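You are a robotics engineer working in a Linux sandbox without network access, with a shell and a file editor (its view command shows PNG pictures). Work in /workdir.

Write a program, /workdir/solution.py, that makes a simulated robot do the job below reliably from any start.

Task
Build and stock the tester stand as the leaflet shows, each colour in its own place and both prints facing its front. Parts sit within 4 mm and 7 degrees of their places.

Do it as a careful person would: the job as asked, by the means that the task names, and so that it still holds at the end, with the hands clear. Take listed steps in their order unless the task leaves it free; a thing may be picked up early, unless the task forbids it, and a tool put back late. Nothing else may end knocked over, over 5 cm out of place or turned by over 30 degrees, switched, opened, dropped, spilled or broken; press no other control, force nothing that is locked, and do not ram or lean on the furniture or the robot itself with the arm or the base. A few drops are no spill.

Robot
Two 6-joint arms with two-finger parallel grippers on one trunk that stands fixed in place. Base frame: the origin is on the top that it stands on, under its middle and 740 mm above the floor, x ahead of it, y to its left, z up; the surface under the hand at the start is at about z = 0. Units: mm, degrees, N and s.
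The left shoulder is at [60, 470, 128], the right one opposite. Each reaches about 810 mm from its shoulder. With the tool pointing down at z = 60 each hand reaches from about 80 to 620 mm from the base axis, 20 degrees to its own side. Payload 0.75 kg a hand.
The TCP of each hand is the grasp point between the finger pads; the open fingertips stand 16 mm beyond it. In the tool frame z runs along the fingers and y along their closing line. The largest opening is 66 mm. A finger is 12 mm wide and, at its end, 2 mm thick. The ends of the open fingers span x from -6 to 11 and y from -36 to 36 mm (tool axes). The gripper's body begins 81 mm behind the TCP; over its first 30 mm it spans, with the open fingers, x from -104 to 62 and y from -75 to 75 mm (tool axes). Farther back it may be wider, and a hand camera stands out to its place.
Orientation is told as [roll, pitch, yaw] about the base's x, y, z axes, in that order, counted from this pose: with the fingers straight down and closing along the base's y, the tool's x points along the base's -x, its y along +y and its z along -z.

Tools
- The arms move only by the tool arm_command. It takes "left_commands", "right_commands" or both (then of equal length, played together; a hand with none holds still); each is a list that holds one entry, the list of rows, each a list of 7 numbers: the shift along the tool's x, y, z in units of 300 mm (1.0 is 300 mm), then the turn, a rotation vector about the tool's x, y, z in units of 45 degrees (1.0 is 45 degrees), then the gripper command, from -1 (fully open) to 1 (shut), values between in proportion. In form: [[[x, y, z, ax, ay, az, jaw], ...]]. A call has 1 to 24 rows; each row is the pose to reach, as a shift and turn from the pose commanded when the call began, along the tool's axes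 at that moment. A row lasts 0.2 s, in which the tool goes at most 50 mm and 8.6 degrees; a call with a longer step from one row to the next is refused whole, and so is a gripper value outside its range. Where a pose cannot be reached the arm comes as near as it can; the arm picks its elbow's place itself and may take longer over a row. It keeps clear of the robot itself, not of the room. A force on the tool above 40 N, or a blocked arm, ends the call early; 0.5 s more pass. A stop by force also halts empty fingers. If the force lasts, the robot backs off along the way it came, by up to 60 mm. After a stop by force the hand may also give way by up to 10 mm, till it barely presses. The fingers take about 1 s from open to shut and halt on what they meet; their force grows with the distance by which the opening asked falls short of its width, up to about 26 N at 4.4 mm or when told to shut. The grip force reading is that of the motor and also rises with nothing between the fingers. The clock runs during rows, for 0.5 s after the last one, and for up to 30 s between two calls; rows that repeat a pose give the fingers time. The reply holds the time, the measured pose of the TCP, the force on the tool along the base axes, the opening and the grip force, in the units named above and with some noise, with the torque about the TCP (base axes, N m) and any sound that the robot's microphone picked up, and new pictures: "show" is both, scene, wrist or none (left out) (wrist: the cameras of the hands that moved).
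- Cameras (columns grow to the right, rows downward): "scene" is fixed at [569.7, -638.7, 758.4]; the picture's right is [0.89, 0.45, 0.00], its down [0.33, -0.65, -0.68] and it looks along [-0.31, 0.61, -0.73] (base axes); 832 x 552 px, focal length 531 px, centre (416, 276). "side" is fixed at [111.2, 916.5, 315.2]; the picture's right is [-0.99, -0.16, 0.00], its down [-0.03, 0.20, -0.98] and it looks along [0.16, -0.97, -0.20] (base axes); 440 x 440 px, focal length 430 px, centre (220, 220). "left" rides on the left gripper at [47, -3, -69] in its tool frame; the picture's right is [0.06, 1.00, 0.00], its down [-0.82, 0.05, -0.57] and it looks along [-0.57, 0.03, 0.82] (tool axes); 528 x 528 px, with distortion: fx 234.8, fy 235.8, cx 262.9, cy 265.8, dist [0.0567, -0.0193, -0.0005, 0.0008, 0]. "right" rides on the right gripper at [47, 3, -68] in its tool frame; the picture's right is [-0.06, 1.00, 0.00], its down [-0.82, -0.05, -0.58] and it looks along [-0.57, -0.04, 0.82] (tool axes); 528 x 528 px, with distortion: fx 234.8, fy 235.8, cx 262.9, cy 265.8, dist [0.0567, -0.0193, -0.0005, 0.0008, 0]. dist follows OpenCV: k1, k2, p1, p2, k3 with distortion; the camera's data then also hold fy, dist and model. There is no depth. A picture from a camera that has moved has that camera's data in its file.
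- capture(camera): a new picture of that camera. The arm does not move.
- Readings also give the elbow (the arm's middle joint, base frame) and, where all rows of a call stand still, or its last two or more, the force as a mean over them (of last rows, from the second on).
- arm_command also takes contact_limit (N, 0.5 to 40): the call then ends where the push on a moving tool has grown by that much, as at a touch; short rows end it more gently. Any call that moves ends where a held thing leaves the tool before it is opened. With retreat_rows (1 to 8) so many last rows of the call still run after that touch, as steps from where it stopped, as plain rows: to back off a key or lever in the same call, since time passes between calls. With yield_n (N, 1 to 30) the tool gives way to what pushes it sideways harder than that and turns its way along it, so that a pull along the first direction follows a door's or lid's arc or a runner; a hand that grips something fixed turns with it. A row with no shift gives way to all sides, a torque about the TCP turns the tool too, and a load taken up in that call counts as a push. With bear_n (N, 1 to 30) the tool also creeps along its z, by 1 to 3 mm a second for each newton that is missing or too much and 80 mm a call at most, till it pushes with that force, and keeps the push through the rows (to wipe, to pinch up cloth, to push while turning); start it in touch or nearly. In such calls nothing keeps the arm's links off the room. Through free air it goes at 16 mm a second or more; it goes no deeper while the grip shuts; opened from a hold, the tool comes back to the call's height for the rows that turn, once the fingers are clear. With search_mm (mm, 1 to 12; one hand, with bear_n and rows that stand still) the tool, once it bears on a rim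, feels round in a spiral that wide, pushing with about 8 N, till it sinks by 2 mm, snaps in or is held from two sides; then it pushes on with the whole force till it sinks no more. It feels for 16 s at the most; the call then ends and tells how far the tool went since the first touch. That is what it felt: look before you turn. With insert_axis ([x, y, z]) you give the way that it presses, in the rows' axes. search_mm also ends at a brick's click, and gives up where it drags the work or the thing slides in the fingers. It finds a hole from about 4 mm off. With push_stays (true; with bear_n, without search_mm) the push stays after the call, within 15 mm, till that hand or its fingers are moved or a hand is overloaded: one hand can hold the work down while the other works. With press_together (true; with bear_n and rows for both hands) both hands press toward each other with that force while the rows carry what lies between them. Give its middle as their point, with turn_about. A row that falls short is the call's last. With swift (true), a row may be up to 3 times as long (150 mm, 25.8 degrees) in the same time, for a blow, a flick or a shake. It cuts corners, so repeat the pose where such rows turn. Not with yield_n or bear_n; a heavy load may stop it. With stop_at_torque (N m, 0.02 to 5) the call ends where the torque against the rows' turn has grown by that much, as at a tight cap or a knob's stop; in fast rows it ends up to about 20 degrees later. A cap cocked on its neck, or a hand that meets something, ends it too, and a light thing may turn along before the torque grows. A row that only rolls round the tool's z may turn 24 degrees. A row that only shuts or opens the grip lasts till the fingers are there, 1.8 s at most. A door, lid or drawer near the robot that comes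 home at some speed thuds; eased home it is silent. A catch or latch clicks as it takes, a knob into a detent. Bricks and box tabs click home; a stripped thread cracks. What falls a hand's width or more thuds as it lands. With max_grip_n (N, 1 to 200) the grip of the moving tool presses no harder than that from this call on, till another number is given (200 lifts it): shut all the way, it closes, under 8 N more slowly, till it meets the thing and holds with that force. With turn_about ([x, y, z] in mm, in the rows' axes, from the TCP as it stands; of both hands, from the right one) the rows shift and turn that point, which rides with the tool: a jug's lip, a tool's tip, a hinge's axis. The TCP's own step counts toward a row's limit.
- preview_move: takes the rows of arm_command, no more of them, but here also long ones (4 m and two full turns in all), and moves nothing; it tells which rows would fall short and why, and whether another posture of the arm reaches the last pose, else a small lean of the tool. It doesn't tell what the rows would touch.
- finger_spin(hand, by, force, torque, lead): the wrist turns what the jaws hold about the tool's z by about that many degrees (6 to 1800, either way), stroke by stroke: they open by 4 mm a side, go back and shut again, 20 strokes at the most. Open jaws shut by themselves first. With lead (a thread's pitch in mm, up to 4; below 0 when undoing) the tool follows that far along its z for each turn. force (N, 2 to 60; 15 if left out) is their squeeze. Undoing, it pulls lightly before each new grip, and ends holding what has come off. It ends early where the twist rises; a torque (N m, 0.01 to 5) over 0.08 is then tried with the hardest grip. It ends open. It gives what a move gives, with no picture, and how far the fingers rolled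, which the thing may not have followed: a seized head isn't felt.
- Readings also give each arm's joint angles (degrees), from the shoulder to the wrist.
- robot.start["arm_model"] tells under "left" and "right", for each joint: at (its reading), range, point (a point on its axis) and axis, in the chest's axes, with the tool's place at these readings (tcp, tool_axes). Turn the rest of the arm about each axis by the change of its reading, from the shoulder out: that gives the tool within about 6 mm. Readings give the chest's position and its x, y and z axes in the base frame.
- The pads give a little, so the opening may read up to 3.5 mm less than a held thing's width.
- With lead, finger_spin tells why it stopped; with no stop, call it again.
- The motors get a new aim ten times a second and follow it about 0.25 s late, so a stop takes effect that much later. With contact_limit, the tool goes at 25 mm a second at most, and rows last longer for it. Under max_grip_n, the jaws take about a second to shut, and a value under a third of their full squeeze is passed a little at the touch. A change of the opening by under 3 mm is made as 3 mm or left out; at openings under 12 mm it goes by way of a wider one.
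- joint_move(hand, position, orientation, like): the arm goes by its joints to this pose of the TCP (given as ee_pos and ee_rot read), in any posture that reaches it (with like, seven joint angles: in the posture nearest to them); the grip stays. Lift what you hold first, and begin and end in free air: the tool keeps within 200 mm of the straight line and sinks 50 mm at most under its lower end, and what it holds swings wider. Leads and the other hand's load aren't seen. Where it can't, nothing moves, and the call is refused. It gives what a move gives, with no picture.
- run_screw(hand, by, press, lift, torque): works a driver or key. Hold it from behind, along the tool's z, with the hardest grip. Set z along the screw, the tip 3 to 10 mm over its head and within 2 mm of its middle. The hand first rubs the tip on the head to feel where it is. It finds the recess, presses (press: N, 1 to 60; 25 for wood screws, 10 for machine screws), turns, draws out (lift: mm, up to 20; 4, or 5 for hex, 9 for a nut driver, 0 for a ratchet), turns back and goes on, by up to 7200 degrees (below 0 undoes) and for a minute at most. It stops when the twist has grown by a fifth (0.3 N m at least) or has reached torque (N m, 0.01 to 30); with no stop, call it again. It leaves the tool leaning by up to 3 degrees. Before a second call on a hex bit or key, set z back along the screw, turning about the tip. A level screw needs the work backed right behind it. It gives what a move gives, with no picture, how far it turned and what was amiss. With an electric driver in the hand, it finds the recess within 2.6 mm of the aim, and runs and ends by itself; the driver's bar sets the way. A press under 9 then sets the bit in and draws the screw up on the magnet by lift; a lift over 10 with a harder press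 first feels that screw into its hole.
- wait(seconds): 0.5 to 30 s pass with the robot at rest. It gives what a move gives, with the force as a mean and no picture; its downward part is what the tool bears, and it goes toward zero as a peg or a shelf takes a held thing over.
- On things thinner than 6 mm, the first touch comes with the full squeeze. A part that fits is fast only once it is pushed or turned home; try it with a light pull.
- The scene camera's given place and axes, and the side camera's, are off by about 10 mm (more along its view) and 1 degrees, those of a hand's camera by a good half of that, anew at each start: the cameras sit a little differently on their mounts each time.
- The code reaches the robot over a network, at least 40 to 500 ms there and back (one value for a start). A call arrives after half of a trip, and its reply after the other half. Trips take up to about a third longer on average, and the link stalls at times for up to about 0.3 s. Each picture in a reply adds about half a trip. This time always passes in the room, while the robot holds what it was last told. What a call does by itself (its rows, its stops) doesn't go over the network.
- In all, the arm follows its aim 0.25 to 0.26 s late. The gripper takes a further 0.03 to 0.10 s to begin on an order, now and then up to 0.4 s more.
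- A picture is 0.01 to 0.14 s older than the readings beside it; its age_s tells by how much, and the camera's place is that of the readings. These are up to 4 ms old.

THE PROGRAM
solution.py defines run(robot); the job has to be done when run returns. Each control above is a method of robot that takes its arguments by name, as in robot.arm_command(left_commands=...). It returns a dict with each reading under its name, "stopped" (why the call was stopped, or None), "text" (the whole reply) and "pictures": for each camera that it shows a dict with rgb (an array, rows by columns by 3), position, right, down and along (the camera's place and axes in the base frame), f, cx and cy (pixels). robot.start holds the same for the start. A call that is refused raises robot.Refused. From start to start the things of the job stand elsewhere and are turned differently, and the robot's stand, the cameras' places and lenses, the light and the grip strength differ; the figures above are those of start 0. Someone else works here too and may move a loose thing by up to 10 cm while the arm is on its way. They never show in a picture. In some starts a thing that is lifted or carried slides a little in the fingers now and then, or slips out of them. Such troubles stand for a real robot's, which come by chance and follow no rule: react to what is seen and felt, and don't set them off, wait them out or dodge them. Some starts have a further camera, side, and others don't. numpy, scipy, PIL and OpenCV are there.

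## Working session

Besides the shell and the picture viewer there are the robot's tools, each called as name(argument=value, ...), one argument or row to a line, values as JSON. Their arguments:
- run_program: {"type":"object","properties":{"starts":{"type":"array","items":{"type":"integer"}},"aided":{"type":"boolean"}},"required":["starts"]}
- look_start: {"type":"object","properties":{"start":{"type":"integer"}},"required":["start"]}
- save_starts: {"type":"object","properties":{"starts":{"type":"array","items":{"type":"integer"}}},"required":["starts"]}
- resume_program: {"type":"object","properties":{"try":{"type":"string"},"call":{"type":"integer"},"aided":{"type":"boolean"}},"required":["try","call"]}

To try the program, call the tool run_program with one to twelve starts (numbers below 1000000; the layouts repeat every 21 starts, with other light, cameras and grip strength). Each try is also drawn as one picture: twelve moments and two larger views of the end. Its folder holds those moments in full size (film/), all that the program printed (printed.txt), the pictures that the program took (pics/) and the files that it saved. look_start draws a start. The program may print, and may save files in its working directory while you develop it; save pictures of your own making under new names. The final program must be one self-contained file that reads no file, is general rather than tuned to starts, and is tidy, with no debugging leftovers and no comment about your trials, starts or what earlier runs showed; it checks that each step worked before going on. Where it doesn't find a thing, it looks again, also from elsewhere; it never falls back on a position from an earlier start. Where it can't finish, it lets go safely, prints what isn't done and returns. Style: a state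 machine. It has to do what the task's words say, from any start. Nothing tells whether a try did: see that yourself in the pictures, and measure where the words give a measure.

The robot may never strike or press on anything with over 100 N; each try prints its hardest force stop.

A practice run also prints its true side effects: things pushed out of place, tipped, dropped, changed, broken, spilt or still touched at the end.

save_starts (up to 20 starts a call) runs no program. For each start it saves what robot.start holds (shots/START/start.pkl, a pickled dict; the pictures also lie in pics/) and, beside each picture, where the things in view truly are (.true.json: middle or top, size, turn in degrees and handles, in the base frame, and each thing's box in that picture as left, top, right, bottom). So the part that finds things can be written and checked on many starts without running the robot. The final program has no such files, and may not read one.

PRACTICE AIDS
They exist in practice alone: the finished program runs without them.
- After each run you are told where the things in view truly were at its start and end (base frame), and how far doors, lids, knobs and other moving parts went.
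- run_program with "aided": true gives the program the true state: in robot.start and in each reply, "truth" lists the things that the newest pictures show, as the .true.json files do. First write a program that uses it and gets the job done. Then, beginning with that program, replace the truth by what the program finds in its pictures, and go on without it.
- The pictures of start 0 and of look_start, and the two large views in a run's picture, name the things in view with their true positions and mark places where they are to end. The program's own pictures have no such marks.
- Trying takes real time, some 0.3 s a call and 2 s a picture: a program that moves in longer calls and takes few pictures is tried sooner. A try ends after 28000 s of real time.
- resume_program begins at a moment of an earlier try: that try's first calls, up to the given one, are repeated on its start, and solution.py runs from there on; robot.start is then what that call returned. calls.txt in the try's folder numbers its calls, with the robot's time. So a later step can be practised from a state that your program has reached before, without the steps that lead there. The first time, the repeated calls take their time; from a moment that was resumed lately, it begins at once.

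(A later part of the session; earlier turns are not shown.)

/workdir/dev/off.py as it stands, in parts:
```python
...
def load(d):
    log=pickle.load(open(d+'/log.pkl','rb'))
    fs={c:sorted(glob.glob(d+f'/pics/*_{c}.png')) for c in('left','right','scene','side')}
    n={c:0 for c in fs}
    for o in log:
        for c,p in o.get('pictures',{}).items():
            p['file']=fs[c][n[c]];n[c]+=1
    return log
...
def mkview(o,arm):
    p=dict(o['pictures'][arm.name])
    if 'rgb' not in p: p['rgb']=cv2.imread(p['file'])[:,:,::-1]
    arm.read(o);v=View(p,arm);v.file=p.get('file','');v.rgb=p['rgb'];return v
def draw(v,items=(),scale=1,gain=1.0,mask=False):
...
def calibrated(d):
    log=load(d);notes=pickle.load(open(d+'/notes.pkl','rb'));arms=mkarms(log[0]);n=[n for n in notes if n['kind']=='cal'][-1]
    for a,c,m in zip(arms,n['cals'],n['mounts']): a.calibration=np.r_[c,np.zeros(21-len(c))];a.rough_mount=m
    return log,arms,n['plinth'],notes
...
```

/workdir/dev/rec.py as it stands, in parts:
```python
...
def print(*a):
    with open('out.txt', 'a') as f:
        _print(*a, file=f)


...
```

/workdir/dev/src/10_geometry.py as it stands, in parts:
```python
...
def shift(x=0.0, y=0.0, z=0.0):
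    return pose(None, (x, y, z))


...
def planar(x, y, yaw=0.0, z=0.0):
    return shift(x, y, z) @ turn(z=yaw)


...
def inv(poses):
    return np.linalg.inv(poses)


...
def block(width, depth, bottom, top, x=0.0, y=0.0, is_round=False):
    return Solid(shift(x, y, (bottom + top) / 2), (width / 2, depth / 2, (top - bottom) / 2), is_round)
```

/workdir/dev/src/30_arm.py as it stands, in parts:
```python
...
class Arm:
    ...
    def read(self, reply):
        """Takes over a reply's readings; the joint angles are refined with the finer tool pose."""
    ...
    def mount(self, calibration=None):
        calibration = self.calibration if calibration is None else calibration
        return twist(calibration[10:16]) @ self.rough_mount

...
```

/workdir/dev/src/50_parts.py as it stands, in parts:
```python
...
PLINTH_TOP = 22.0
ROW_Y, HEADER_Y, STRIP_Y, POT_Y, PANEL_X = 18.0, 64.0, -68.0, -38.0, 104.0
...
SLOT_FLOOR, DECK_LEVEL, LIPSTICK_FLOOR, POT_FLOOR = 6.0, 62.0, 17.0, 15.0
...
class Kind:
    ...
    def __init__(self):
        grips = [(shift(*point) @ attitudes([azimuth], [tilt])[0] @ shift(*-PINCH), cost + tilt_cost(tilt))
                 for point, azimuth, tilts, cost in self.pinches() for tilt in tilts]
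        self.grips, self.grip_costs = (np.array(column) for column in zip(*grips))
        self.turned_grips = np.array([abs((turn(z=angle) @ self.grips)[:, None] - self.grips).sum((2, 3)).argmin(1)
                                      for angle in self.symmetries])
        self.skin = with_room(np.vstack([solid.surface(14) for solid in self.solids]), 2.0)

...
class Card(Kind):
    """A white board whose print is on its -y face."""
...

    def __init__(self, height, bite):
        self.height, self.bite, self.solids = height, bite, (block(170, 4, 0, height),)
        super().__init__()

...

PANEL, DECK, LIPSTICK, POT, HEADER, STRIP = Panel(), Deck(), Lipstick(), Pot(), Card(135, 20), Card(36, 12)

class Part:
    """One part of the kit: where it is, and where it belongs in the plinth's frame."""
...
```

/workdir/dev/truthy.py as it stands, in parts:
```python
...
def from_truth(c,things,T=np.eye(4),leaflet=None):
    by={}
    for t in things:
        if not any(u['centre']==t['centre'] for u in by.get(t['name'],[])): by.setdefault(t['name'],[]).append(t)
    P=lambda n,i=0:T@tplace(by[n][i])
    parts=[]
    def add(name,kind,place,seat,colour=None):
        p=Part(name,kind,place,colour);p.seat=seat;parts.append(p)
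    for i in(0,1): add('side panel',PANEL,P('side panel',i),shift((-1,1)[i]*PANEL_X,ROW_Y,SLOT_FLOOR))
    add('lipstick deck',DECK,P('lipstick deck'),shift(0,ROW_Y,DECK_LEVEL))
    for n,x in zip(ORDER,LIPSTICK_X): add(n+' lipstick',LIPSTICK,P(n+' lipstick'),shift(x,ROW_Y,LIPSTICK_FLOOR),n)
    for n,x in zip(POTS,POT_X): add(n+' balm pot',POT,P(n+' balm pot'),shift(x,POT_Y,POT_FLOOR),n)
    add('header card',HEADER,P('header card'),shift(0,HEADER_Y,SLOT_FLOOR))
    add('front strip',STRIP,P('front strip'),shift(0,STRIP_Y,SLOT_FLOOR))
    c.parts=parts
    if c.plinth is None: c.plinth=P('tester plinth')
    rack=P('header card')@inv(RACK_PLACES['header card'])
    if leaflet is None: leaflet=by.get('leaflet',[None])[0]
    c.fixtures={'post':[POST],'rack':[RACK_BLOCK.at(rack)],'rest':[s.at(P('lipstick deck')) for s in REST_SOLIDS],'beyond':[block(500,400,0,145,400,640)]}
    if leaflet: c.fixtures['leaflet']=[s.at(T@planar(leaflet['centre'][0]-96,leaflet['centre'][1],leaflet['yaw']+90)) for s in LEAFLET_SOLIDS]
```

```bash
cd /workdir && for s in 4 12 17 1; do echo "#### $s"; grep -E "^==|sink|SLID|CHANGE|MOVED|LOST|FAILED|STOP|lies|Error" runs/017_start$s/out.txt | sed 's/\[[^]]*\]$//' | cut -c1-170; done
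```

```text
#### 4
== side panel left 0.1 tilt 0 [ 0.  0. 40.] call 43
  CHANGE pre side panel 47 round overcap [262.0, 581.0, 15.0] -90.0 -> [206.0, 577.0, 15.0] -90.0 0 tcp 
 sink 15.4(0|0.4,-0.7) 10.8(1|-0.5,-0.2) 7.8(2|-0.9,0.0) 3.2(3|-1.9,-1.2) 1.5(4|-2.2,-0.9) 
== side panel left 0.1 tilt 0 [ 0.  0. 40.] call 76
 sink 13.5(0|0.9,0.9) 13.2(1|2.5,1.0) 6.8(2|1.8,1.4) -0.8(0|1.7,1.4) 
== lipstick deck right 0.1 tilt 0 [ 0.  0. -5.] call 105
  CHANGE over lipstick deck 120 round overcap [206.0, 577.0, 15.0] -90.0 -> [262.0, 581.0, 15.0] -90.0 0 tcp 
  SLID
 sink 4.8(0|-1.4,1.0) -1.9(0|1.2,-0.7) 
== beige lipstick right 0.3 tilt 0 [ 0.  0. 59.] call 137
  SLID
 sink 42.3(0|-0.4,0.2) 35.0(0|-0.3,-2.2) 26.2(0|-0.0,-2.1) 16.6(0|0.1,-1.5) 6.6(0|0.3,-1.8) -1.2(0|0.2,-1.5) 
== pink lipstick right 0.3 tilt 0 [ 0.  0. 59.] call 167
 sink 41.3(0|-0.4,1.4) 29.9(0|1.5,2.6) 20.0(0|1.5,3.1) 9.0(0|1.3,2.0) 1.8(0|0.5,2.1) 1.6(0|0.4,3.8) 1.8(1|0.5,3.9) 1.9(2|0.4,3.9) 1.9(3|0.7,4.0) 1.7(4|0.6,4.1) 
== orange lipstick left 0.2 tilt 0 [ 0.  0. 59.] call 205
 sink 43.2(0|0.8,-1.6) 35.5(0|-0.9,-1.6) 25.2(0|-1.6,-0.8) 15.1(0|-1.5,-1.0) 4.2(0|-1.2,-0.8) 0.0(0|-2.6,-1.3) 
== red lipstick right 0.3 tilt 0 [ 0.  0. 59.] call 234
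 sink 45.0(0|1.7,-0.6) 38.2(0|1.7,1.5) 30.2(0|1.9,1.1) 24.7(0|1.6,1.8) 18.1(1|0.6,0.4) 11.3(0|-0.6,1.1) 6.4(0|-0.4,1.7) 0.6(1|0.4,1.6) 
== purple lipstick right 0.4 tilt 0 [ 0.  0. 59.] call 277
 sink 46.0(0|0.4,1.1) 35.4(0|-0.0,0.9) 24.8(0|0.1,1.0) 10.9(0|-0.1,1.4) 3.3(0|-1.1,0.4) 0.6(0|-1.4,0.2) 
== brown lipstick right 0.8 tilt 10 [ 0.  0. 59.] call 305
 sink 50.9(0|-1.2,-1.5) 49.4(1|1.9,-2.6) 44.6(2|0.3,-1.7) 43.7(3|0.4,-0.4) 43.0(4|-0.3,-1.9) 
 sink 50.9(0|1.2,-1.8) 45.2(1|1.1,-2.2) 41.6(2|0.5,-1.4) 37.6(3|-0.3,-1.5) 36.3(4|-0.9,-2.2) 
 sink 50.9(0|-0.7,-1.5) 47.4(1|2.0,-1.5) 39.5(2|1.1,-1.3) 33.6(0|0.9,-2.4) 31.9(1|2.2,-1.3) 26.3(2|0.8,-1.5) 20.1(3|1.2,-1.0) 16.3(0|3.1,-1.0) 14.9(1|3.4,-1.1) 9.3(2|1.0,
== green balm pot right 0.3 tilt 0 [ 0.  0. 15.] call 383
 sink 1.4(0|1.1,0.5) 0.9(0|-0.6,-0.7) 
== yellow balm pot right 0.3 tilt 0 [ 0.  0. 15.] call 407
 sink 6.6(0|-0.8,0.0) 3.1(1|-1.3,1.0) 3.1(2|-1.4,1.0) 3.2(3|-1.4,1.3) 3.0(4|-2.1,1.7) 
 sink 3.0(0|1.2,-0.5) 2.7(0|0.4,0.0) 2.9(1|-0.1,0.7) 3.1(2|0.0,0.7) 3.0(3|0.1,0.9) 2.9(4|-0.3,1.1) 
== blue balm pot right 0.3 tilt 0 [ 0.  0. 15.] call 446
 sink 6.8(0|-0.3,0.2) 5.6(1|-1.9,1.2) 5.6(2|-2.0,2.3) 6.3(3|-4.1,1.9) 4.1(4|-2.0,1.2) 
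 sink 2.1(0|-0.5,-0.8) 1.9(0|-1.5,0.5) 2.2(1|-1.5,0.7) 2.2(2|-1.8,0.7) 2.3(3|-1.7,1.2) 1.9(4|-2.6,1.7) 
== header card left 1.5 tilt 10 [ 34.   0. 115.] call 500
 sink 9.9(0|0.1,0.1) 0.2(0|-0.0,0.3) 
== front strip left 1.6 tilt 0 [34.  0. 24.] call 529
  CHANGE pre front strip 532 round overcap [262.0, 581.0, 15.0] -90.0 -> [318.0, 582.0, 15.0] -90.0 0 tcp 
 sink 10.2(0|0.3,0.6) 5.6(0|-0.4,0.2) 5.9(1|-1.2,-0.3) 5.6(2|-1.8,-0.6) 5.6(3|-1.8,-0.9) 5.6(4|-2.0,-0.6) 
 sink 10.7(0|0.5,0.3) 5.3(0|-0.6,-0.4) 5.4(1|-0.6,-0.5) 5.5(2|-2.3,-1.2) 5.3(3|-2.2,-1.3) 5.1(4|-2.4,-1.6) 
 sink 13.6(0|1.1,0.4) 8.4(1|-1.3,0.4) 5.1(2|-1.8,0.2) 5.0(3|-2.3,-0.1) 5.0(4|-2.3,-0.1) 
FAILED
#### 12
== side panel left 0.1 tilt 0 [ 0.  0. 40.] call 43
 sink 15.4(0|-0.2,0.3) 12.7(1|-0.4,-2.7) 10.9(2|0.4,-3.0) 8.9(3|0.2,-3.2) 7.6(4|0.1,-3.0) 
  SLID
 sink 6.2(0|-0.3,-0.8) 1.7(0|-0.2,-5.0) 1.5(1|-0.2,-5.0) 1.1(2|0.1,-5.4) 1.2(3|0.1,-3.0) 1.2(4|0.2,-3.1) 
== side panel left 0.1 tilt 0 [ 0.  0. 40.] call 95
 sink 15.8(0|-0.6,0.8) 12.8(1|-0.0,-3.2) 11.7(2|0.1,-2.9) 10.5(3|0.2,-3.1) 10.0(4|-0.1,-3.3) 
  SLID
 sink 9.8(0|-0.1,0.1) 3.6(0|0.2,-4.3) 2.8(0|0.4,-5.4) 2.8(1|0.1,-5.2) 2.9(2|-0.1,-4.8) 2.7(3|-0.0,-4.8) 2.5(4|0.0,-4.6) 
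== lipstick deck right 0.1 tilt 0 [ 0.  0. -5.] call 136
 sink 17.8(0|1.8,-0.4) 17.5(1|3.5,-0.4) 17.7(2|2.8,-0.7) 17.5(3|3.2,-0.8) 17.5(4|2.9,-0.7) 
 sink 16.9(0|1.7,0.9) 17.2(1|2.6,1.8) 17.2(2|2.8,2.4) 16.9(3|0.6,2.7) 16.9(4|-1.0,2.6) 
 sink 15.5(0|1.2,1.1) 15.5(1|1.4,1.0) 15.2(2|0.9,0.5) 15.1(3|1.5,0.5) 14.9(4|0.4,0.2) 
FAILED
#### 17
== side panel left 0.1 tilt 0 [ 0.  0. 40.] call 43
 sink 10.3(0|-0.8,-0.8) 0.4(0|-0.3,0.1) 
== side panel left 0.9 tilt 20 [ 0.  0. 40.] call 67
 sink 14.9(0|1.5,1.4) 9.4(1|0.8,-0.6) 3.7(2|1.4,0.9) -0.6(3|0.7,0.7) 
== lipstick deck right 0.2 tilt 0 [ 0.  0. -5.] call 97
 sink 8.2(0|0.2,0.1) 1.4(0|2.0,-0.9) 0.2(0|2.4,-0.5) 
== beige lipstick right 4.4 tilt 30 [ 0.  0. 59.] call 123
 sink 46.4(0|-0.8,0.2) 39.5(0|0.6,-1.3) 26.0(0|-0.9,-0.5) 18.8(0|1.0,-0.4) 13.1(0|0.8,-0.6) 5.4(1|-0.4,0.4) 0.8(0|0.9,0.6) 
== pink lipstick right 2.2 tilt 20 [ 0.  0. 59.] call 151
 sink 50.3(0|0.4,0.1) 45.6(1|0.3,0.8) 43.7(2|-1.3,0.1) 36.3(3|-0.7,0.2) 31.0(0|-1.5,0.1) 26.5(1|0.0,-0.4) 21.4(2|-0.8,0.3) 13.5(3|-1.2,0.7) 9.0(0|-1.8,1.1) 2.8(1|-1.0,0.6
== orange lipstick right 1.1 tilt 10 [ 0.  0. 59.] call 195
 sink 50.0(0|-0.5,-0.2) 43.4(1|-0.2,0.3) 39.9(0|-0.9,-1.2) 31.1(1|-0.0,1.0) 21.1(0|-0.6,1.0) 11.3(0|-0.7,0.5) 3.6(0|-1.1,0.0) 3.5(0|-1.4,-0.5) 3.7(1|-1.0,0.2) 3.5(2|-0.2,
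  SLID
== red lipstick right 0.6 tilt 0 [ 0.  0. 59.] call 229
 sink 48.8(0|-0.4,0.4) 41.9(1|-0.2,0.3) 35.2(0|0.4,-0.2) 25.2(0|-0.6,0.2) 20.2(0|0.5,-0.3) 12.4(1|1.1,0.5) 8.6(0|1.5,-0.4) 1.8(1|-0.2,-0.4) 1.6(0|-0.1,-0.5) -0.5(1|-0.5,-
== purple lipstick right 0.2 tilt 0 [ 0.  0. 59.] call 263
 sink 47.0(0|0.5,1.0) 36.0(0|-0.3,-0.5) 26.1(0|-0.5,-1.0) 18.2(0|0.5,-1.0) 7.9(0|-0.0,-0.5) -0.2(0|-0.1,-0.4) 
== brown lipstick right 0.2 tilt 0 [ 0.  0. 59.] call 294
 sink 45.0(0|0.4,-0.7) 35.6(0|-0.4,-0.6) 26.7(0|-0.8,-0.5) 17.0(0|-1.3,0.2) 10.3(0|-1.4,0.0) 2.2(0|-1.0,0.2) 0.2(0|-1.4,0.6) 
== green balm pot right 2.5 tilt 20 [ 0.  0. 15.] call 326
 sink 5.5(0|-1.1,-1.4) 0.8(1|0.9,0.8) 
== yellow balm pot right 0.2 tilt 0 [ 0.  0. 15.] call 357
 sink 0.5(0|0.2,-0.7) 
== blue balm pot right 0.2 tilt 0 [ 0.  0. 15.] call 381
 sink 0.0(0|-0.5,0.4) 
== header card left 0.1 tilt 0 [  0.   0. 115.] call 411
  CHANGE pre header card 415 round overcap [256.0, 577.0, 15.0] -90.0 -> [424.0, 581.0, 15.0] -90.0 0 tcp 
 sink 7.6(0|-0.8,-2.0) -0.2(0|0.1,0.7) 
== front strip left 1.6 tilt 0 [34.  0. 24.] call 446
  CHANGE pre front strip 448 round overcap [424.0, 581.0, 15.0] -90.0 -> [368.0, 582.0, 15.0] -90.0 0 tcp 
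 sink 8.6(0|-0.6,-0.4) 5.7(0|0.9,0.2) 5.2(1|1.6,0.6) 5.2(2|2.0,0.8) 5.1(3|2.1,0.7) 4.8(4|2.3,0.6) 
 sink 11.6(0|-0.7,-0.4) 4.9(0|0.9,0.5) 4.8(0|1.1,0.7) 4.7(1|1.5,0.8) 4.8(2|1.8,0.9) 4.7(3|2.1,0.7) 4.7(4|2.0,0.7) 
  SLID
 sink 11.6(0|-1.2,-1.4) 2.7(0|-0.0,0.1) 1.7(0|0.7,0.5) 1.4(1|1.0,0.2) 1.5(2|1.1,0.5) 1.3(3|1.2,0.5) 1.1(4|1.6,0.4) 
#### 1
== side panel left 0.1 tilt 0 [ 0.  0. 40.] call 42
  CHANGE pre side panel 45 round overcap [268.0, 582.0, 15.0] -90.0 -> [212.0, 581.0, 15.0] -90.0 0 tcp 
  CHANGE pre side panel 48 round overcap [212.0, 581.0, 15.0] -90.0 -> [324.0, 581.0, 15.0] -90.0 0 tcp 
  CHANGE lift side panel 53 round overcap [324.0, 581.0, 15.0] -90.0 -> [268.0, 582.0, 15.0] -90.0 0 tcp 
 sink 10.2(0|0.1,-1.1) 1.7(0|-0.2,-0.5) -0.5(0|-0.3,-0.4) 
== side panel left 0.1 tilt 0 [ 0.  0. 40.] call 68
 sink 13.0(0|-0.3,-0.1) 6.3(1|0.0,-0.4) -0.6(0|0.2,-0.2) 
== lipstick deck right 0.9 tilt 10 [ 0.  0. -5.] call 90
 sink 11.2(0|0.3,0.8) 2.3(1|-0.6,0.3) 1.3(0|-0.1,0.4) 1.3(1|0.3,1.1) 1.6(2|0.7,1.3) 1.2(3|0.5,1.6) 1.4(4|0.7,0.0) 
  CHANGE done lipstick deck 119 round overcap [268.0, 582.0, 15.0] -90.0 -> [324.0, 581.0, 15.0] -90.0 0 tcp 
== beige lipstick right 0.8 tilt 10 [ 0.  0. 59.] call 119
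  CHANGE over beige lipstick 131 round overcap [324.0, 581.0, 15.0] -90.0 -> [268.0, 582.0, 15.0] -90.0 0 tcp 
 sink 50.3(0|0.1,2.0) 44.1(1|0.8,1.0) 38.6(0|-0.7,1.4) 32.0(1|0.8,0.5) 25.7(0|-0.4,1.0) 21.3(0|-1.2,0.9) 13.9(1|0.9,0.8) 10.0(0|-1.8,1.3) 3.9(1|-0.9,0.5) 0.9(0|-2.2,0.6) 
== pink lipstick right 6.6 tilt 30 [ 0.  0. 59.] call 150
  CHANGE over pink lipstick 161 round overcap [268.0, 582.0, 15.0] -90.0 -> [324.0, 581.0, 15.0] -90.0 0 tcp 
 sink 41.3(0|0.2,-0.8) 27.0(0|0.3,-1.2) 10.0(0|0.5,-1.8) 0.5(0|0.4,0.3) 
== orange lipstick right 5.4 tilt 20 [ 0.  0. 59.] call 177
 sink 47.0(0|0.1,0.5) 34.5(0|-0.0,0.3) 21.8(0|0.5,0.4) 9.3(0|1.3,0.5) 0.8(0|0.8,1.1) 
== red lipstick left 0.2 tilt 0 [ 0.  0. 59.] call 207
 sink 45.6(0|1.7,0.7) 36.1(0|1.4,-0.2) 26.0(0|1.4,-0.2) 17.5(0|1.4,-0.0) 8.1(0|0.3,0.7) -0.3(0|0.0,0.6) 
== purple lipstick right 6.5 tilt 30 [ 0.  0. 59.] call 235
  SLID
 sink 46.8(0|0.8,-0.1) 34.0(0|-0.6,-0.1) 21.6(0|-0.2,0.1) 10.0(0|0.1,0.1) -1.0(0|-0.4,-0.6) 
== brown lipstick left 0.8 tilt 10 [ 0.  0. 59.] call 267
 sink 45.0(0|0.7,-0.5) 36.5(0|-0.8,1.6) 27.2(0|-1.3,1.8) 20.2(0|-1.3,1.4) 13.1(0|-1.2,1.5) 4.8(0|-1.5,1.7) 3.7(0|-2.7,1.6) 1.0(1|-1.9,1.5) 
== green balm pot right 0.2 tilt 0 [ 0.  0. 15.] call 299
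  CHANGE over green balm pot 311 round overcap [324.0, 581.0, 15.0] -90.0 -> [268.0, 582.0, 15.0] -90.0 0 tcp 
 sink 1.6(0|-1.5,-0.1) 1.2(0|0.3,-0.3) 1.3(1|0.5,-0.2) 1.2(2|0.5,-0.3) 1.2(3|0.6,-0.3) 1.3(4|0.6,-0.3) 
  CHANGE seated green balm pot 326 round overcap [268.0, 582.0, 15.0] -90.0 -> [324.0, 581.0, 15.0] -90.0 0 tcp 
  CHANGE done green balm pot 330 round overcap [324.0, 581.0, 15.0] -90.0 -> [268.0, 582.0, 15.0] -90.0 0 tcp 
== yellow balm pot right 0.2 tilt 0 [ 0.  0. 15.] call 330
 sink 1.6(0|-0.0,-1.2) 1.1(0|0.6,0.7) 1.3(1|0.3,0.8) 1.3(2|0.2,0.8) 1.3(3|0.1,1.2) 1.1(4|0.2,1.2) 
== blue balm pot right 0.2 tilt 0 [ 0.  0. 15.] call 356
 sink 1.8(0|0.2,-0.6) 1.6(0|0.7,-1.0) 1.6(1|0.8,-1.4) 1.7(2|0.9,-1.3) 1.6(3|0.9,-1.4) 1.6(4|1.3,-1.7) 
== header card left 0.1 tilt 0 [  0.   0. 115.] call 389
  CHANGE pre header card 392 round overcap [268.0, 582.0, 15.0] -90.0 -> [324.0, 581.0, 15.0] -90.0 0 tcp 
 sink 13.6(0|-0.3,-1.3) 4.2(1|-0.6,-1.2) -0.4(0|0.7,-2.2) 
== front strip left 1.6 tilt 0 [-34.   0.  24.] call 415
  CHANGE pre front strip 417 round overcap [324.0, 581.0, 15.0] -90.0 -> [268.0, 582.0, 15.0] -90.0 0 tcp 
 sink 11.1(0|-0.7,0.7) 5.9(0|0.1,-0.1) 5.9(1|0.4,-0.5) 5.8(2|1.0,-0.7) 5.9(3|1.6,-0.9) 5.7(4|1.5,-1.1) 
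 sink 14.0(0|-0.6,0.9) 5.5(1|-0.3,0.4) 5.4(0|-0.0,-0.2) 5.5(1|0.5,-0.2) 5.7(2|1.4,-0.7) 5.6(3|1.4,-0.5) 5.4(4|1.3,-1.0) 
 sink 15.3(0|1.1,-2.4) 15.5(1|1.6,-3.0) 15.4(2|1.7,-3.0) 15.4(3|1.6,-2.8) 15.3(4|1.2,-2.5) 
FAILED
```

```bash
cd /workdir && head -52 runs/017_start12/out.txt | cut -c1-200; grep -A32 "== brown" runs/017_start4/out.txt | cut -c1-260
```

```text
left [0.5 0.6 0.1 0.8 0.6 0.6 0.6 1.2 0.4]
right [0.6 0.6 0.1 0.7 0.5 0.6 0.6 1.2 0.4 0.7 1.3 0.2 0.5 0.5 0.4 0.5 0.4 0.7]
== side panel left 0.1 tilt 0 [ 0.  0. 40.] call 43
 pre [ 0.18  2.71 -0.32  0.08 -0.04  0.27] 0.61 46
 pre [-0.1   2.46 -0.47  0.18 -0.04 -0.11] 0.62 45
 pre [ 0.11  1.08 -0.34  0.08  0.01 -0.24] 0.54 41
 shut gap 5.0 True [-0.16 -0.85  1.84  0.07 -0.15  0.19]
 hand lift gap 5.0 (1, array([ 0.1, -0.5, -0.6]))
 hand over gap 5.0 (1, array([-0.9,  1.7, -1. ]))
 target [ 0.15  0.11 -0.16 -0.08 -0.05  0.  ] 0.82 151
 hand hover gap 5.0 (1, array([-0.7,  2.2, -0.7]))
 target [ 0.21 -0.27  0.29 -0.    0.03  0.01] 0.79 122
 hover True 4 [ 0.2   0.25 -0.19 -0.15  0.08  0.03]
 sink 15.4(0|-0.2,0.3) 12.7(1|-0.4,-2.7) 10.9(2|0.4,-3.0) 8.9(3|0.2,-3.2) 7.6(4|0.1,-3.0) [ 0.07 -3.    7.6  -0.95 -0.06  0.36]
 hand seated gap 5.0 (15, array([-0.6,  2.7, -3.7]))
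  SLID
 hand over gap 5.0 (16, array([-1.3,  2.9, -4.8]))
 target [-0.17  0.3  -0.26 -0.03  0.01 -0.08] 0.79 150
 hand hover gap 5.0 (15, array([-0.5,  2.7, -4.2]))
 target [ 0.16  0.09  0.    0.03 -0.02  0.06] 0.79 142
 hover False 8 [-1.44  2.47 -1.07  0.25  0.21  0.01]
 sink 6.2(0|-0.3,-0.8) 1.7(0|-0.2,-5.0) 1.5(1|-0.2,-5.0) 1.1(2|0.1,-5.4) 1.2(3|0.1,-3.0) 1.2(4|0.2,-3.1) [ 0.24 -3.07  1.2  -0.86 -0.24  0.28]
 hand seated gap 5.0 (20, array([-0.6,  2.6, -5.3]))
 done (array([ 0.18, -0.36,  0.  ]), 1.0, 20) ([257.0, 35.0, 11.0], 14.0)
== side panel left 0.1 tilt 0 [ 0.  0. 40.] call 95
 pre [ 0.14  3.79 -0.02  0.08 -0.14  0.11] 0.74 46
 pre [-0.07  1.9  -0.46  0.16 -0.05  0.01] 0.67 45
 pre [ 0.07  1.5  -0.48  0.11  0.02 -0.24] 0.64 42
 shut gap 5.0 True [-1.44 -0.21  1.    0.05 -0.02  0.21]
 hand lift gap 5.0 (0, array([-0.2,  0.2,  0.3]))
 hand over gap 5.0 (1, array([-0.7,  3.3, -0.6]))
 target [ 0.19 -0.16  0.04 -0.03  0.01 -0.43] 0.75 168
 hand hover gap 5.0 (1, array([-1. ,  2.9,  0.3]))
 target [ 0.12  0.18 -0.27 -0.09  0.02  0.03] 0.77 140
 hover True 0 [ 0.48 -0.17 -0.79 -0.27 -0.15 -0.12]
 sink 15.8(0|-0.6,0.8) 12.8(1|-0.0,-3.2) 11.7(2|0.1,-2.9) 10.5(3|0.2,-3.1) 10.0(4|-0.1,-3.3) [-0.07 -3.34  9.96 -1.11 -0.35 -0.24]
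 hand seated gap 5.0 (10, array([-1.2,  3.6, -3.2]))
  SLID
 hand over gap 5.0 (12, array([-1.7,  3.7, -2.8]))
 target [ 0.06 -0.07  0.07  0.08 -0.05 -0.02] 0.74 156
 hand hover gap 5.0 (11, array([-0.8,  3.7, -2.3]))
 target [-0.    0.15 -0.15  0.04  0.06 -0.01] 0.74 143
 hover True 3 [-0.03 -0.2  -0.61  0.05  0.09  0.19]
 sink 9.8(0|-0.1,0.1) 3.6(0|0.2,-4.3) 2.8(0|0.4,-5.4) 2.8(1|0.1,-5.2) 2.9(2|-0.1,-4.8) 2.7(3|-0.0,-4.8) 2.5(4|0.0,-4.6) [ 0.04 -4.61  2.48 -1.01 -0.51  0.23]
 hand seated gap 5.0 (17, array([-1.4,  3.8, -3.9]))
 done (array([-0.2 , -2.65,  0.  ]), 0.0, 18) ([257.0, 35.0, 11.0], 14.0)
== lipstick deck right 0.1 tilt 0 [ 0.  0. -5.] call 136
 pre [ 1.26 -1.4  -0.81 -0.05  0.01 -0.66] 0.97 173
 pre [ 0.06  0.02 -0.83 -0.03  0.1  -0.07] 0.94 167
 pre [-0.18  0.02 -0.7  -0.    0.15  0.05] 0.9 152
 shut gap 55.0 True [ 0.92  0.99 -0.27 -0.12  0.12 -0.05]
 hand lift gap 55.0 (1, array([ 1.3,  1.5, -0.2]))
== brown lipstick right 0.8 tilt 10 [ 0.  0. 59.] call 305
 pre [ 0.8  -1.63 -0.54  0.02 -0.    0.55] 0.79 82
 pre [ 0.19  0.11 -0.58  0.03  0.02  0.02] 0.65 82
 pre [ 0.15  0.12 -1.13 -0.07  0.08 -0.37] 0.72 79
 shut gap 17.9 True [-0.63 -1.06  0.45 -0.08 -0.13 -0.37]
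 hand lift gap 17.9 (1, array([-1.4,  0.9, -0.3]))
 hand over gap 17.9 (1, array([-1. ,  0.8, -0.8]))
 target [-0.2   0.03  0.08 -0.08  0.12  0.07] 0.91 169
 deck [-0.04 -1.33 -0.78  0.    0.15 -0.17] 0.99 61
 hand hover gap 17.9 (1, array([-1.3,  1. , -1.2]))
 target [ 0.06 -0.15 -0.04 -0.01 -0.07 -0.07] 0.9 163
 deck [-0.31 -1.26 -0.69 -0.04  0.1  -0.12] 0.99 57
 hover True 4 [ 0.02  0.52  1.17  0.13 -0.09  0.04]
 sink 50.9(0|-1.2,-1.5) 49.4(1|1.9,-2.6) 44.6(2|0.3,-1.7) 43.7(3|0.4,-0.4) 43.0(4|-0.3,-1.9) [-0.32 -1.89 42.99 -0.3  -0.75 -0.28]
 hand seated gap 17.8 (0, array([-1.1,  0.3, -1.1]))
 hand over gap 17.8 (1, array([-0.5,  0.5, -1.1]))
 target [ 0.1  -0.   -0.11  0.02  0.02 -0.01] 0.91 169
 deck [ 0.03 -1.11 -0.72  0.05  0.13 -0.08] 1.0 61
 hand hover gap 17.8 (0, array([-0.7,  0.5, -0.7]))
 target [-0.08  0.11 -0.02  0.    0.01 -0.  ] 0.88 169
 deck [-0.07 -1.18 -0.68 -0.01  0.09 -0.04] 1.0 50
 hover False 8 [ 0.06 -1.71  0.05 -0.42  0.02 -0.04]
 sink 50.9(0|1.2,-1.8) 45.2(1|1.1,-2.2) 41.6(2|0.5,-1.4) 37.6(3|-0.3,-1.5) 36.3(4|-0.9,-2.2) [-0.87 -2.16 36.33 -0.19 -0.31 -0.14]
 hand seated gap 17.8 (0, array([-0.4,  0.9, -1.7]))
 hand over gap 17.8 (0, array([-1.1,  0. , -0.9]))
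 target [ 0.07  0.08  0.05 -0.03 -0.04  0.03] 0.9 171
 deck [-0.12 -1.31 -0.72  0.01  0.11 -0.12] 0.98 62
 hand hover gap 17.8 (0, array([-1.2,  0.3, -1.8]))
 target [-0.2  -0.09 -0.03  0.04  0.05 -0.05] 0.87 166
 deck [-0.09 -1.25 -0.73 -0.02  0.11 -0.05] 1.0 49
 hover True 0 [-0.45  0.52 -0.05  0.01  0.05 -0.01]
 sink 50.9(0|-0.7,-1.5) 47.4(1|2.0,-1.5) 39.5(2|1.1,-1.3) 33.6(0|0.9,-2.4) 31.9(1|2.2,-1.3) 26.3(2|0.8,-1.5) 20.1(3|1.2,-1.0) 16.3(0|3.1,-1.0) 14.9(1|3.4,-1.1) 9.3(2|1.0,-1.3) 3.1(3|0.8,-0.8) 0.9(0|1.3,-0.5) [ 1.26 -0.46  0.87 -0.1  -0.34  0.07]
 hand seated gap 17.8 (0, array([-0.1,  0.8, -0.8]))
```

```bash
cd /workdir && sed -i 's/^SLOT_FLOOR, DECK_LEVEL, LIPSTICK_FLOOR, POT_FLOOR = .*/SLOT_FLOOR, STRIP_FLOOR, DECK_LEVEL, LIPSTICK_FLOOR, POT_FLOOR = 6.0, 12.0, 62.0, 17.0, 16.0/' dev/src/50_parts.py && python3 - <<'E'
p='/workdir/dev/src/50_parts.py';s=open(p).read()
s=s.replace("def __init__(self, height, bite):\n        self.height, self.bite, self.solids = height, bite, (block(170, 4, 0, height),)","def __init__(self, height, bite, floor):\n        self.height, self.bite, self.depth = height, bite, PLINTH_TOP - floor\n        self.solids = (block(170, 4, 0, height),)").replace("Card(135, 20), Card(36, 12)","Card(136, 20, SLOT_FLOOR), Card(36, 14, STRIP_FLOOR)")
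open(p,'w').write(s)
p='/workdir/dev/truthy.py';s=open(p).read()
s=s.replace("shift(0,STRIP_Y,SLOT_FLOOR)","shift(0,STRIP_Y,STRIP_FLOOR)");open(p,'w').write(s)
E
cat dev/mont.py; grep -h -A3 '"header card"\|"front strip"' shots/0/pics/000_scene.true.json | head -5; python3 -c "
import json
for t in json.load(open('shots/0/pics/000_scene.true.json'))['things']: print(t)" | cut -c1-220 | head -8
cat >> dev/off.py <<'E'

def kind_of(name):
    return PANEL if 'panel' in name else DECK if 'deck' in name else LIPSTICK if 'lipstick' in name else POT if 'pot' in name else HEADER if 'header' in name else STRIP
def part_of(name,place=None): return Part(name,kind_of(name),place,name.split()[0])
def noted(d,*kinds):
    log,arms,pl,notes=calibrated(d);T=[n['T'] for n in notes if n['kind']=='T']
    for n in notes:
        if n['kind'] in kinds:
            a=arms[n['arm']=='right'];n['T']=T and T[0];n['run']=d
            yield n,(lambda a=a,n=n:mkview(log[n['at']],a)),a
def tplace(t): return planar(t['centre'][0],t['centre'][1],t['yaw'],t['foot_top_z'][0])
E
cat > /tmp/a.py <<'E'
exec(open('/workdir/dev/off.py').read())
ims=[];seen=set()
for n,mk,a in noted('runs/017_start17','hover'):
    k=n['name']
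    if k in seen or k.split()[0] in('pink','orange','purple','brown','blue'): continue
    seen.add(k);v=mk();p=part_of(k)
    ims.append(draw(v,[(p.edges,inv(n['grip']),a.mount())],1))
cv2.imwrite('v/a.png',np.vstack([np.hstack(ims[:4]),np.hstack(ims[4:8])]))
E
python3 /tmp/a.py
```

```text
import sys,cv2,numpy as np
def mont(ims,cols,out,scale=1):
    h=max(i.shape[0] for i in ims);w=max(i.shape[1] for i in ims)
    ims=[np.pad(i,((0,h-i.shape[0]),(0,w-i.shape[1]),(0,0))) for i in ims]
    while len(ims)%cols: ims.append(np.zeros_like(ims[0]))
    m=np.vstack([np.hstack(ims[i:i+cols]) for i in range(0,len(ims),cols)])
    if scale!=1: m=cv2.resize(m,None,fx=scale,fy=scale,interpolation=cv2.INTER_CUBIC if scale>1 else cv2.INTER_AREA)
    cv2.imwrite(out,m)
if __name__=='__main__':
    cols=int(sys.argv[1]);sc=float(sys.argv[2])
    ims=[]
    for f in sys.argv[3:]:
        im=cv2.imread(f); cv2.putText(im,f.split('/')[-1][:-4],(3,14),0,0.5,(0,255,255),1); ims.append(im)
    mont(ims,cols,'/workdir/v/a.png',sc)
{"time_s": 0.0, "things": [{"name": "tester plinth", "centre": [319.0, 80.0, 11.0], "size": [232.0, 154.0, 22.0], "yaw": 166.0, "tilt": 0, "foot_top_z": [0.0, 22.0], "box": [399, 224, 540, 319]}, {"name": "side panel", "centre": [266.0, 340.0, 38.0], "size": [6.0, 56.0, 68.0], "yaw": -90.0, "tilt": 0, "foot_top_z": [4.0, 72.0], "box": [484, 162, 506, 188]}, {"name": "side panel", "centre": [266.0, 260.0, 38.0], "size": [6.0, 56.0, 68.0], "yaw": -90.0, "tilt": 0, "foot_top_z": [4.0, 72.0], "box": [468, 181, 493, 208]}, {"name": "header card", "centre": [431.0, 300.0, 72.0], "size": [170.0, 4.0, 135.0], "yaw": -90.0, "tilt": 0, "foot_top_z": [4.0, 139.0], "box": [543, 146, 581, 239]}, {"name": "front strip", "centre": [356.0, 300.0, 22.0], "size": [170.0, 4.0, 36.0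], "yaw": -90.0, "tilt": 0, "foot_top_z": [4.0, 40.0], "box": [509, 175, 538, 228]}, {"name": "lipstick deck", "centre": [430.0, -257.0, 17.0], "size": [232.0, 56.0, 6.0], "yaw": -105.0, "tilt": 0, "foot_top_z": [14.0, 20.0], "box": [380, 365, 506, 493]}, {"name": "beige lipstick", "centre": [410.0, -76.0, 37.0], "size": [19.0, 19.0, 74.0], "yaw": 106.0, "tilt": 0, "foot_top_z": [0.0, 74.0], "box": [474, 309, 489, 345]}, {"name": "pink lipstick", "centre": [154.0, -94.0, 37.0], "size": [19.0, 19.0, 74.0], "yaw": -122.0, "tilt": 0, "foot_top_z": [0.0, 74.0], "box": [341, 266, 358, 302]}, {"name": "orange lipstick", "centre": [129.0, -136.0, 37.0], "size": [19.0, 19.0, 74.0], "yaw": -53.0, "tilt": 0, "foot_top_z": [0.0, 74.0], "box": [317, 277, 333, 312]}, {"name": "red lipstick", "centre": [88.0, -274.0, 37.0], "size": [19.0, 19.0, 74.0], "yaw": -135.0, "tilt": 0, "foot_top_z": [0.0, 74.0], "box": [248, 323, 270, 359]}, {"name": "purple lipstick", "centre": [69.0, -180.0, 37.0], "size": [19.0, 19.0, 74.0], "yaw": -110.0, "tilt": 0, "foot_top_z": [0.0, 74.0], "box": [273, 281, 295, 318]}, {"name": "brown lipstick", "centre": [221.0, -180.0, 37.0], "size": [19.0, 19.0, 74.0], "yaw": 126.0, "tilt": 0, "foot_top_z": [0.0, 74.0], "box": [348, 312, 363, 348]}, {"name": "green balm pot", "centre": [584.0, -211.0, 14.0], "size": [40.0, 40.0, 28.0], "yaw": -85.0, "tilt": 0, "foot_top_z": [0.0, 28.0], "box": [539, 426, 569, 459]}, {"name": "yellow balm pot", "centre": [258.0, -325.0, 14.0], "size": [40.0, 40.0, 28.0], "yaw": 178.0, "tilt": 0, "foot_top_z": [0.0, 28.0], "box": [314, 398, 342, 430]}, {"name": "blue balm pot", "centre": [314.0, -121.0, 14.0], "size": [40.0, 40.0, 28.0], "yaw": -85.0, "tilt": 0, "foot_top_z": [0.0, 28.0], "box": [408, 320, 431, 347]}, {"name": "wooden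 rest", "centre": [430.0, -257.0, 7.0], "size": [136.0, 80.0, 14.0], "yaw": -105.0, "tilt": 0, "foot_top_z": [0.0, 14.0], "box": [397, 382, 494, 478]}]}
{'name': 'tester plinth', 'centre': [319.0, 80.0, 11.0], 'size': [232.0, 154.0, 22.0], 'yaw': 166.0, 'tilt': 0, 'foot_top_z': [0.0, 22.0], 'box': [399, 224, 540, 319]}
{'name': 'side panel', 'centre': [266.0, 340.0, 38.0], 'size': [6.0, 56.0, 68.0], 'yaw': -90.0, 'tilt': 0, 'foot_top_z': [4.0, 72.0], 'box': [484, 162, 506, 188]}
{'name': 'side panel', 'centre': [266.0, 260.0, 38.0], 'size': [6.0, 56.0, 68.0], 'yaw': -90.0, 'tilt': 0, 'foot_top_z': [4.0, 72.0], 'box': [468, 181, 493, 208]}
{'name': 'header card', 'centre': [431.0, 300.0, 72.0], 'size': [170.0, 4.0, 135.0], 'yaw': -90.0, 'tilt': 0, 'foot_top_z': [4.0, 139.0], 'box': [543, 146, 581, 239]}
{'name': 'front strip', 'centre': [356.0, 300.0, 22.0], 'size': [170.0, 4.0, 36.0], 'yaw': -90.0, 'tilt': 0, 'foot_top_z': [4.0, 40.0], 'box': [509, 175, 538, 228]}
{'name': 'lipstick deck', 'centre': [430.0, -257.0, 17.0], 'size': [232.0, 56.0, 6.0], 'yaw': -105.0, 'tilt': 0, 'foot_top_z': [14.0, 20.0], 'box': [380, 365, 506, 493]}
{'name': 'beige lipstick', 'centre': [410.0, -76.0, 37.0], 'size': [19.0, 19.0, 74.0], 'yaw': 106.0, 'tilt': 0, 'foot_top_z': [0.0, 74.0], 'box': [474, 309, 489, 345]}
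{'name': 'pink lipstick', 'centre': [154.0, -94.0, 37.0], 'size': [19.0, 19.0, 74.0], 'yaw': -122.0, 'tilt': 0, 'foot_top_z': [0.0, 74.0], 'box': [341, 266, 358, 302]}
```

View /workdir/v/a.png

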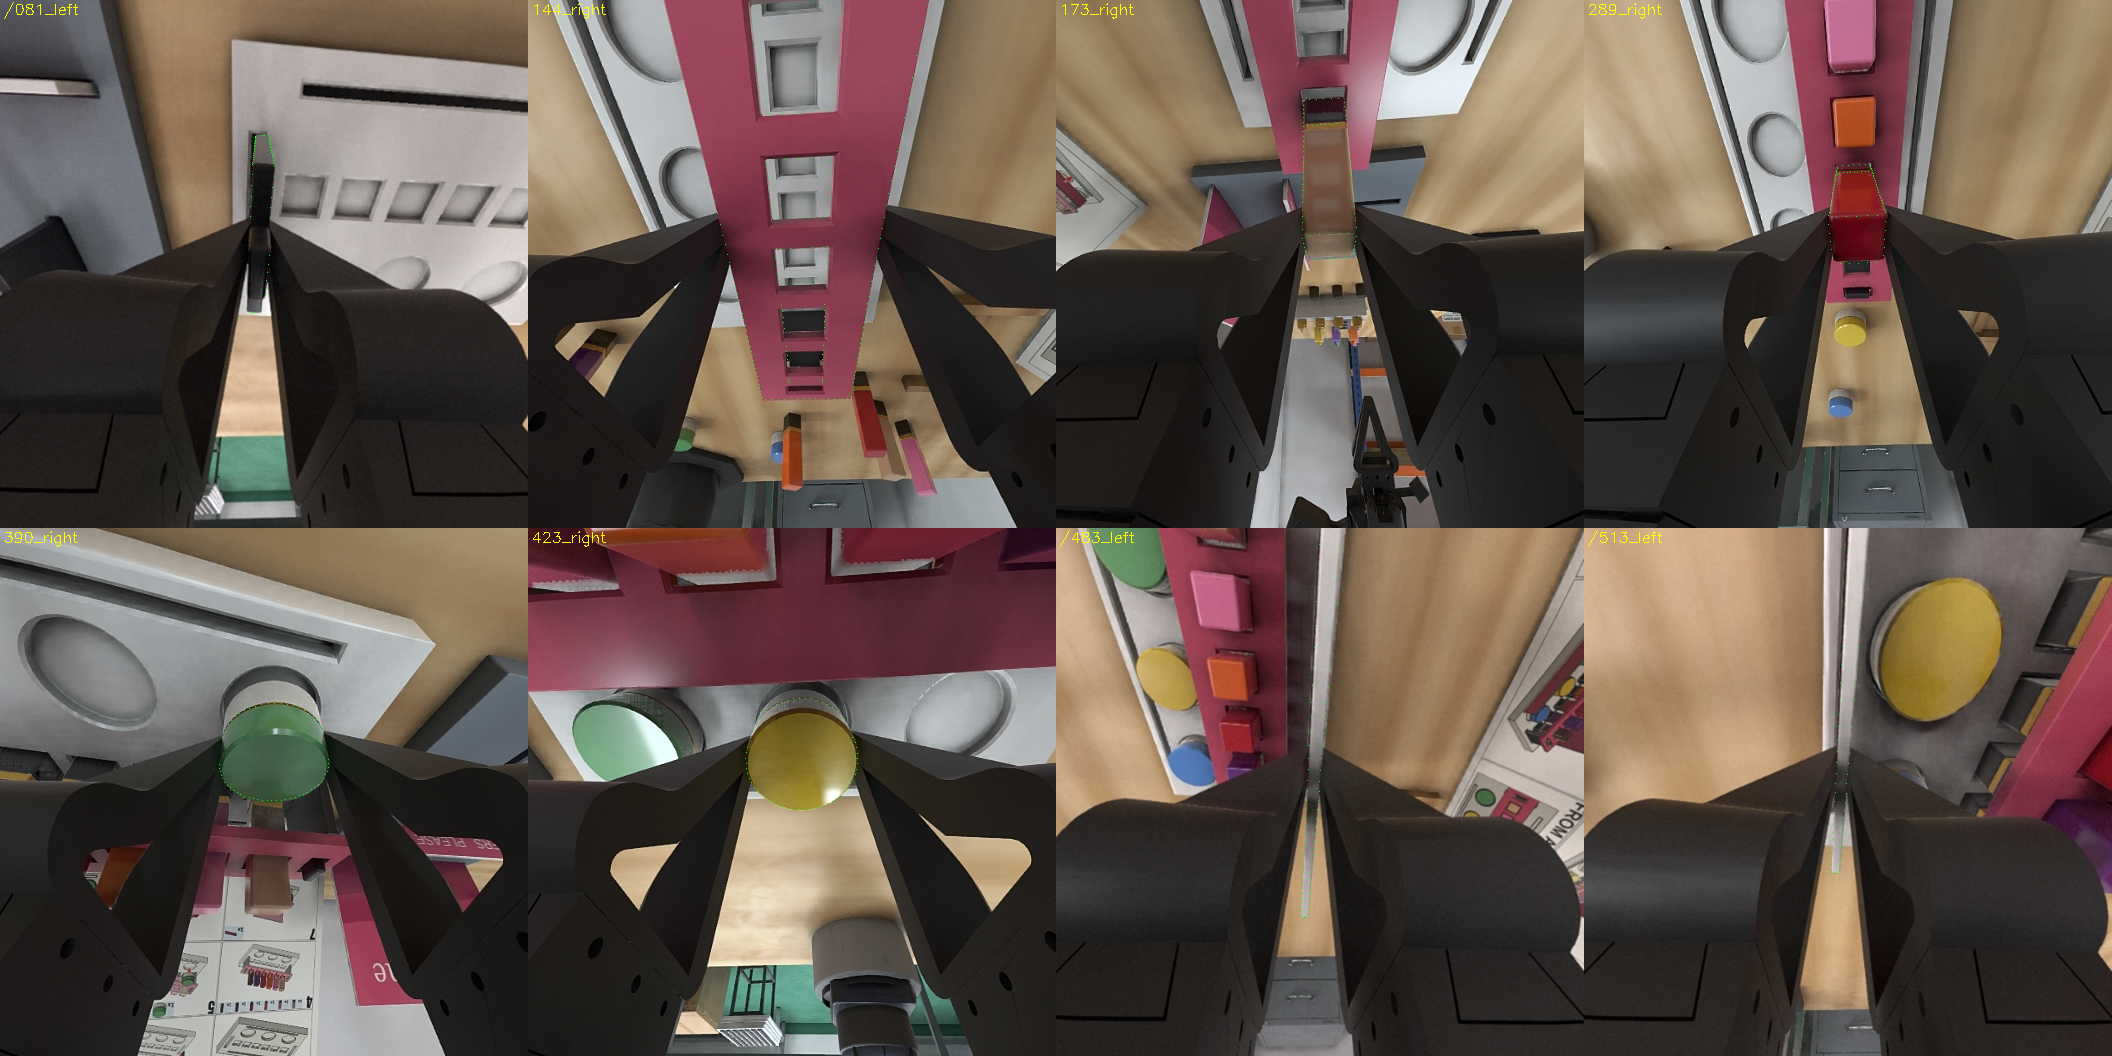

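```bash
cd /workdir && sed -i 's/Card(136, 20/Card(135, 20/' dev/src/50_parts.py && cat > /tmp/a.py <<'E'
exec(open('/workdir/dev/off.py').read())
ims=[]
for s in (17,12,4,1):
  L=[x for x in noted('runs/017_start%d'%s,'lift','over','seated') if x[0]['name']=='side panel']
  for n,mk,a in ([L[0],L[1],L[4]] if s!=12 else L[1:4]):
    v=mk();p=part_of(n['name']);v.rgb=(255*(v.rgb/255.)**.55).astype('u1')
    ims.append(draw(v,[(p.edges,inv(n['grip']),a.mount())],4)[110*4:340*4,240*4:282*4])
cv2.imwrite('v/a.png',np.hstack(ims))
E
python3 /tmp/a.py
```

```text
(no output)
```

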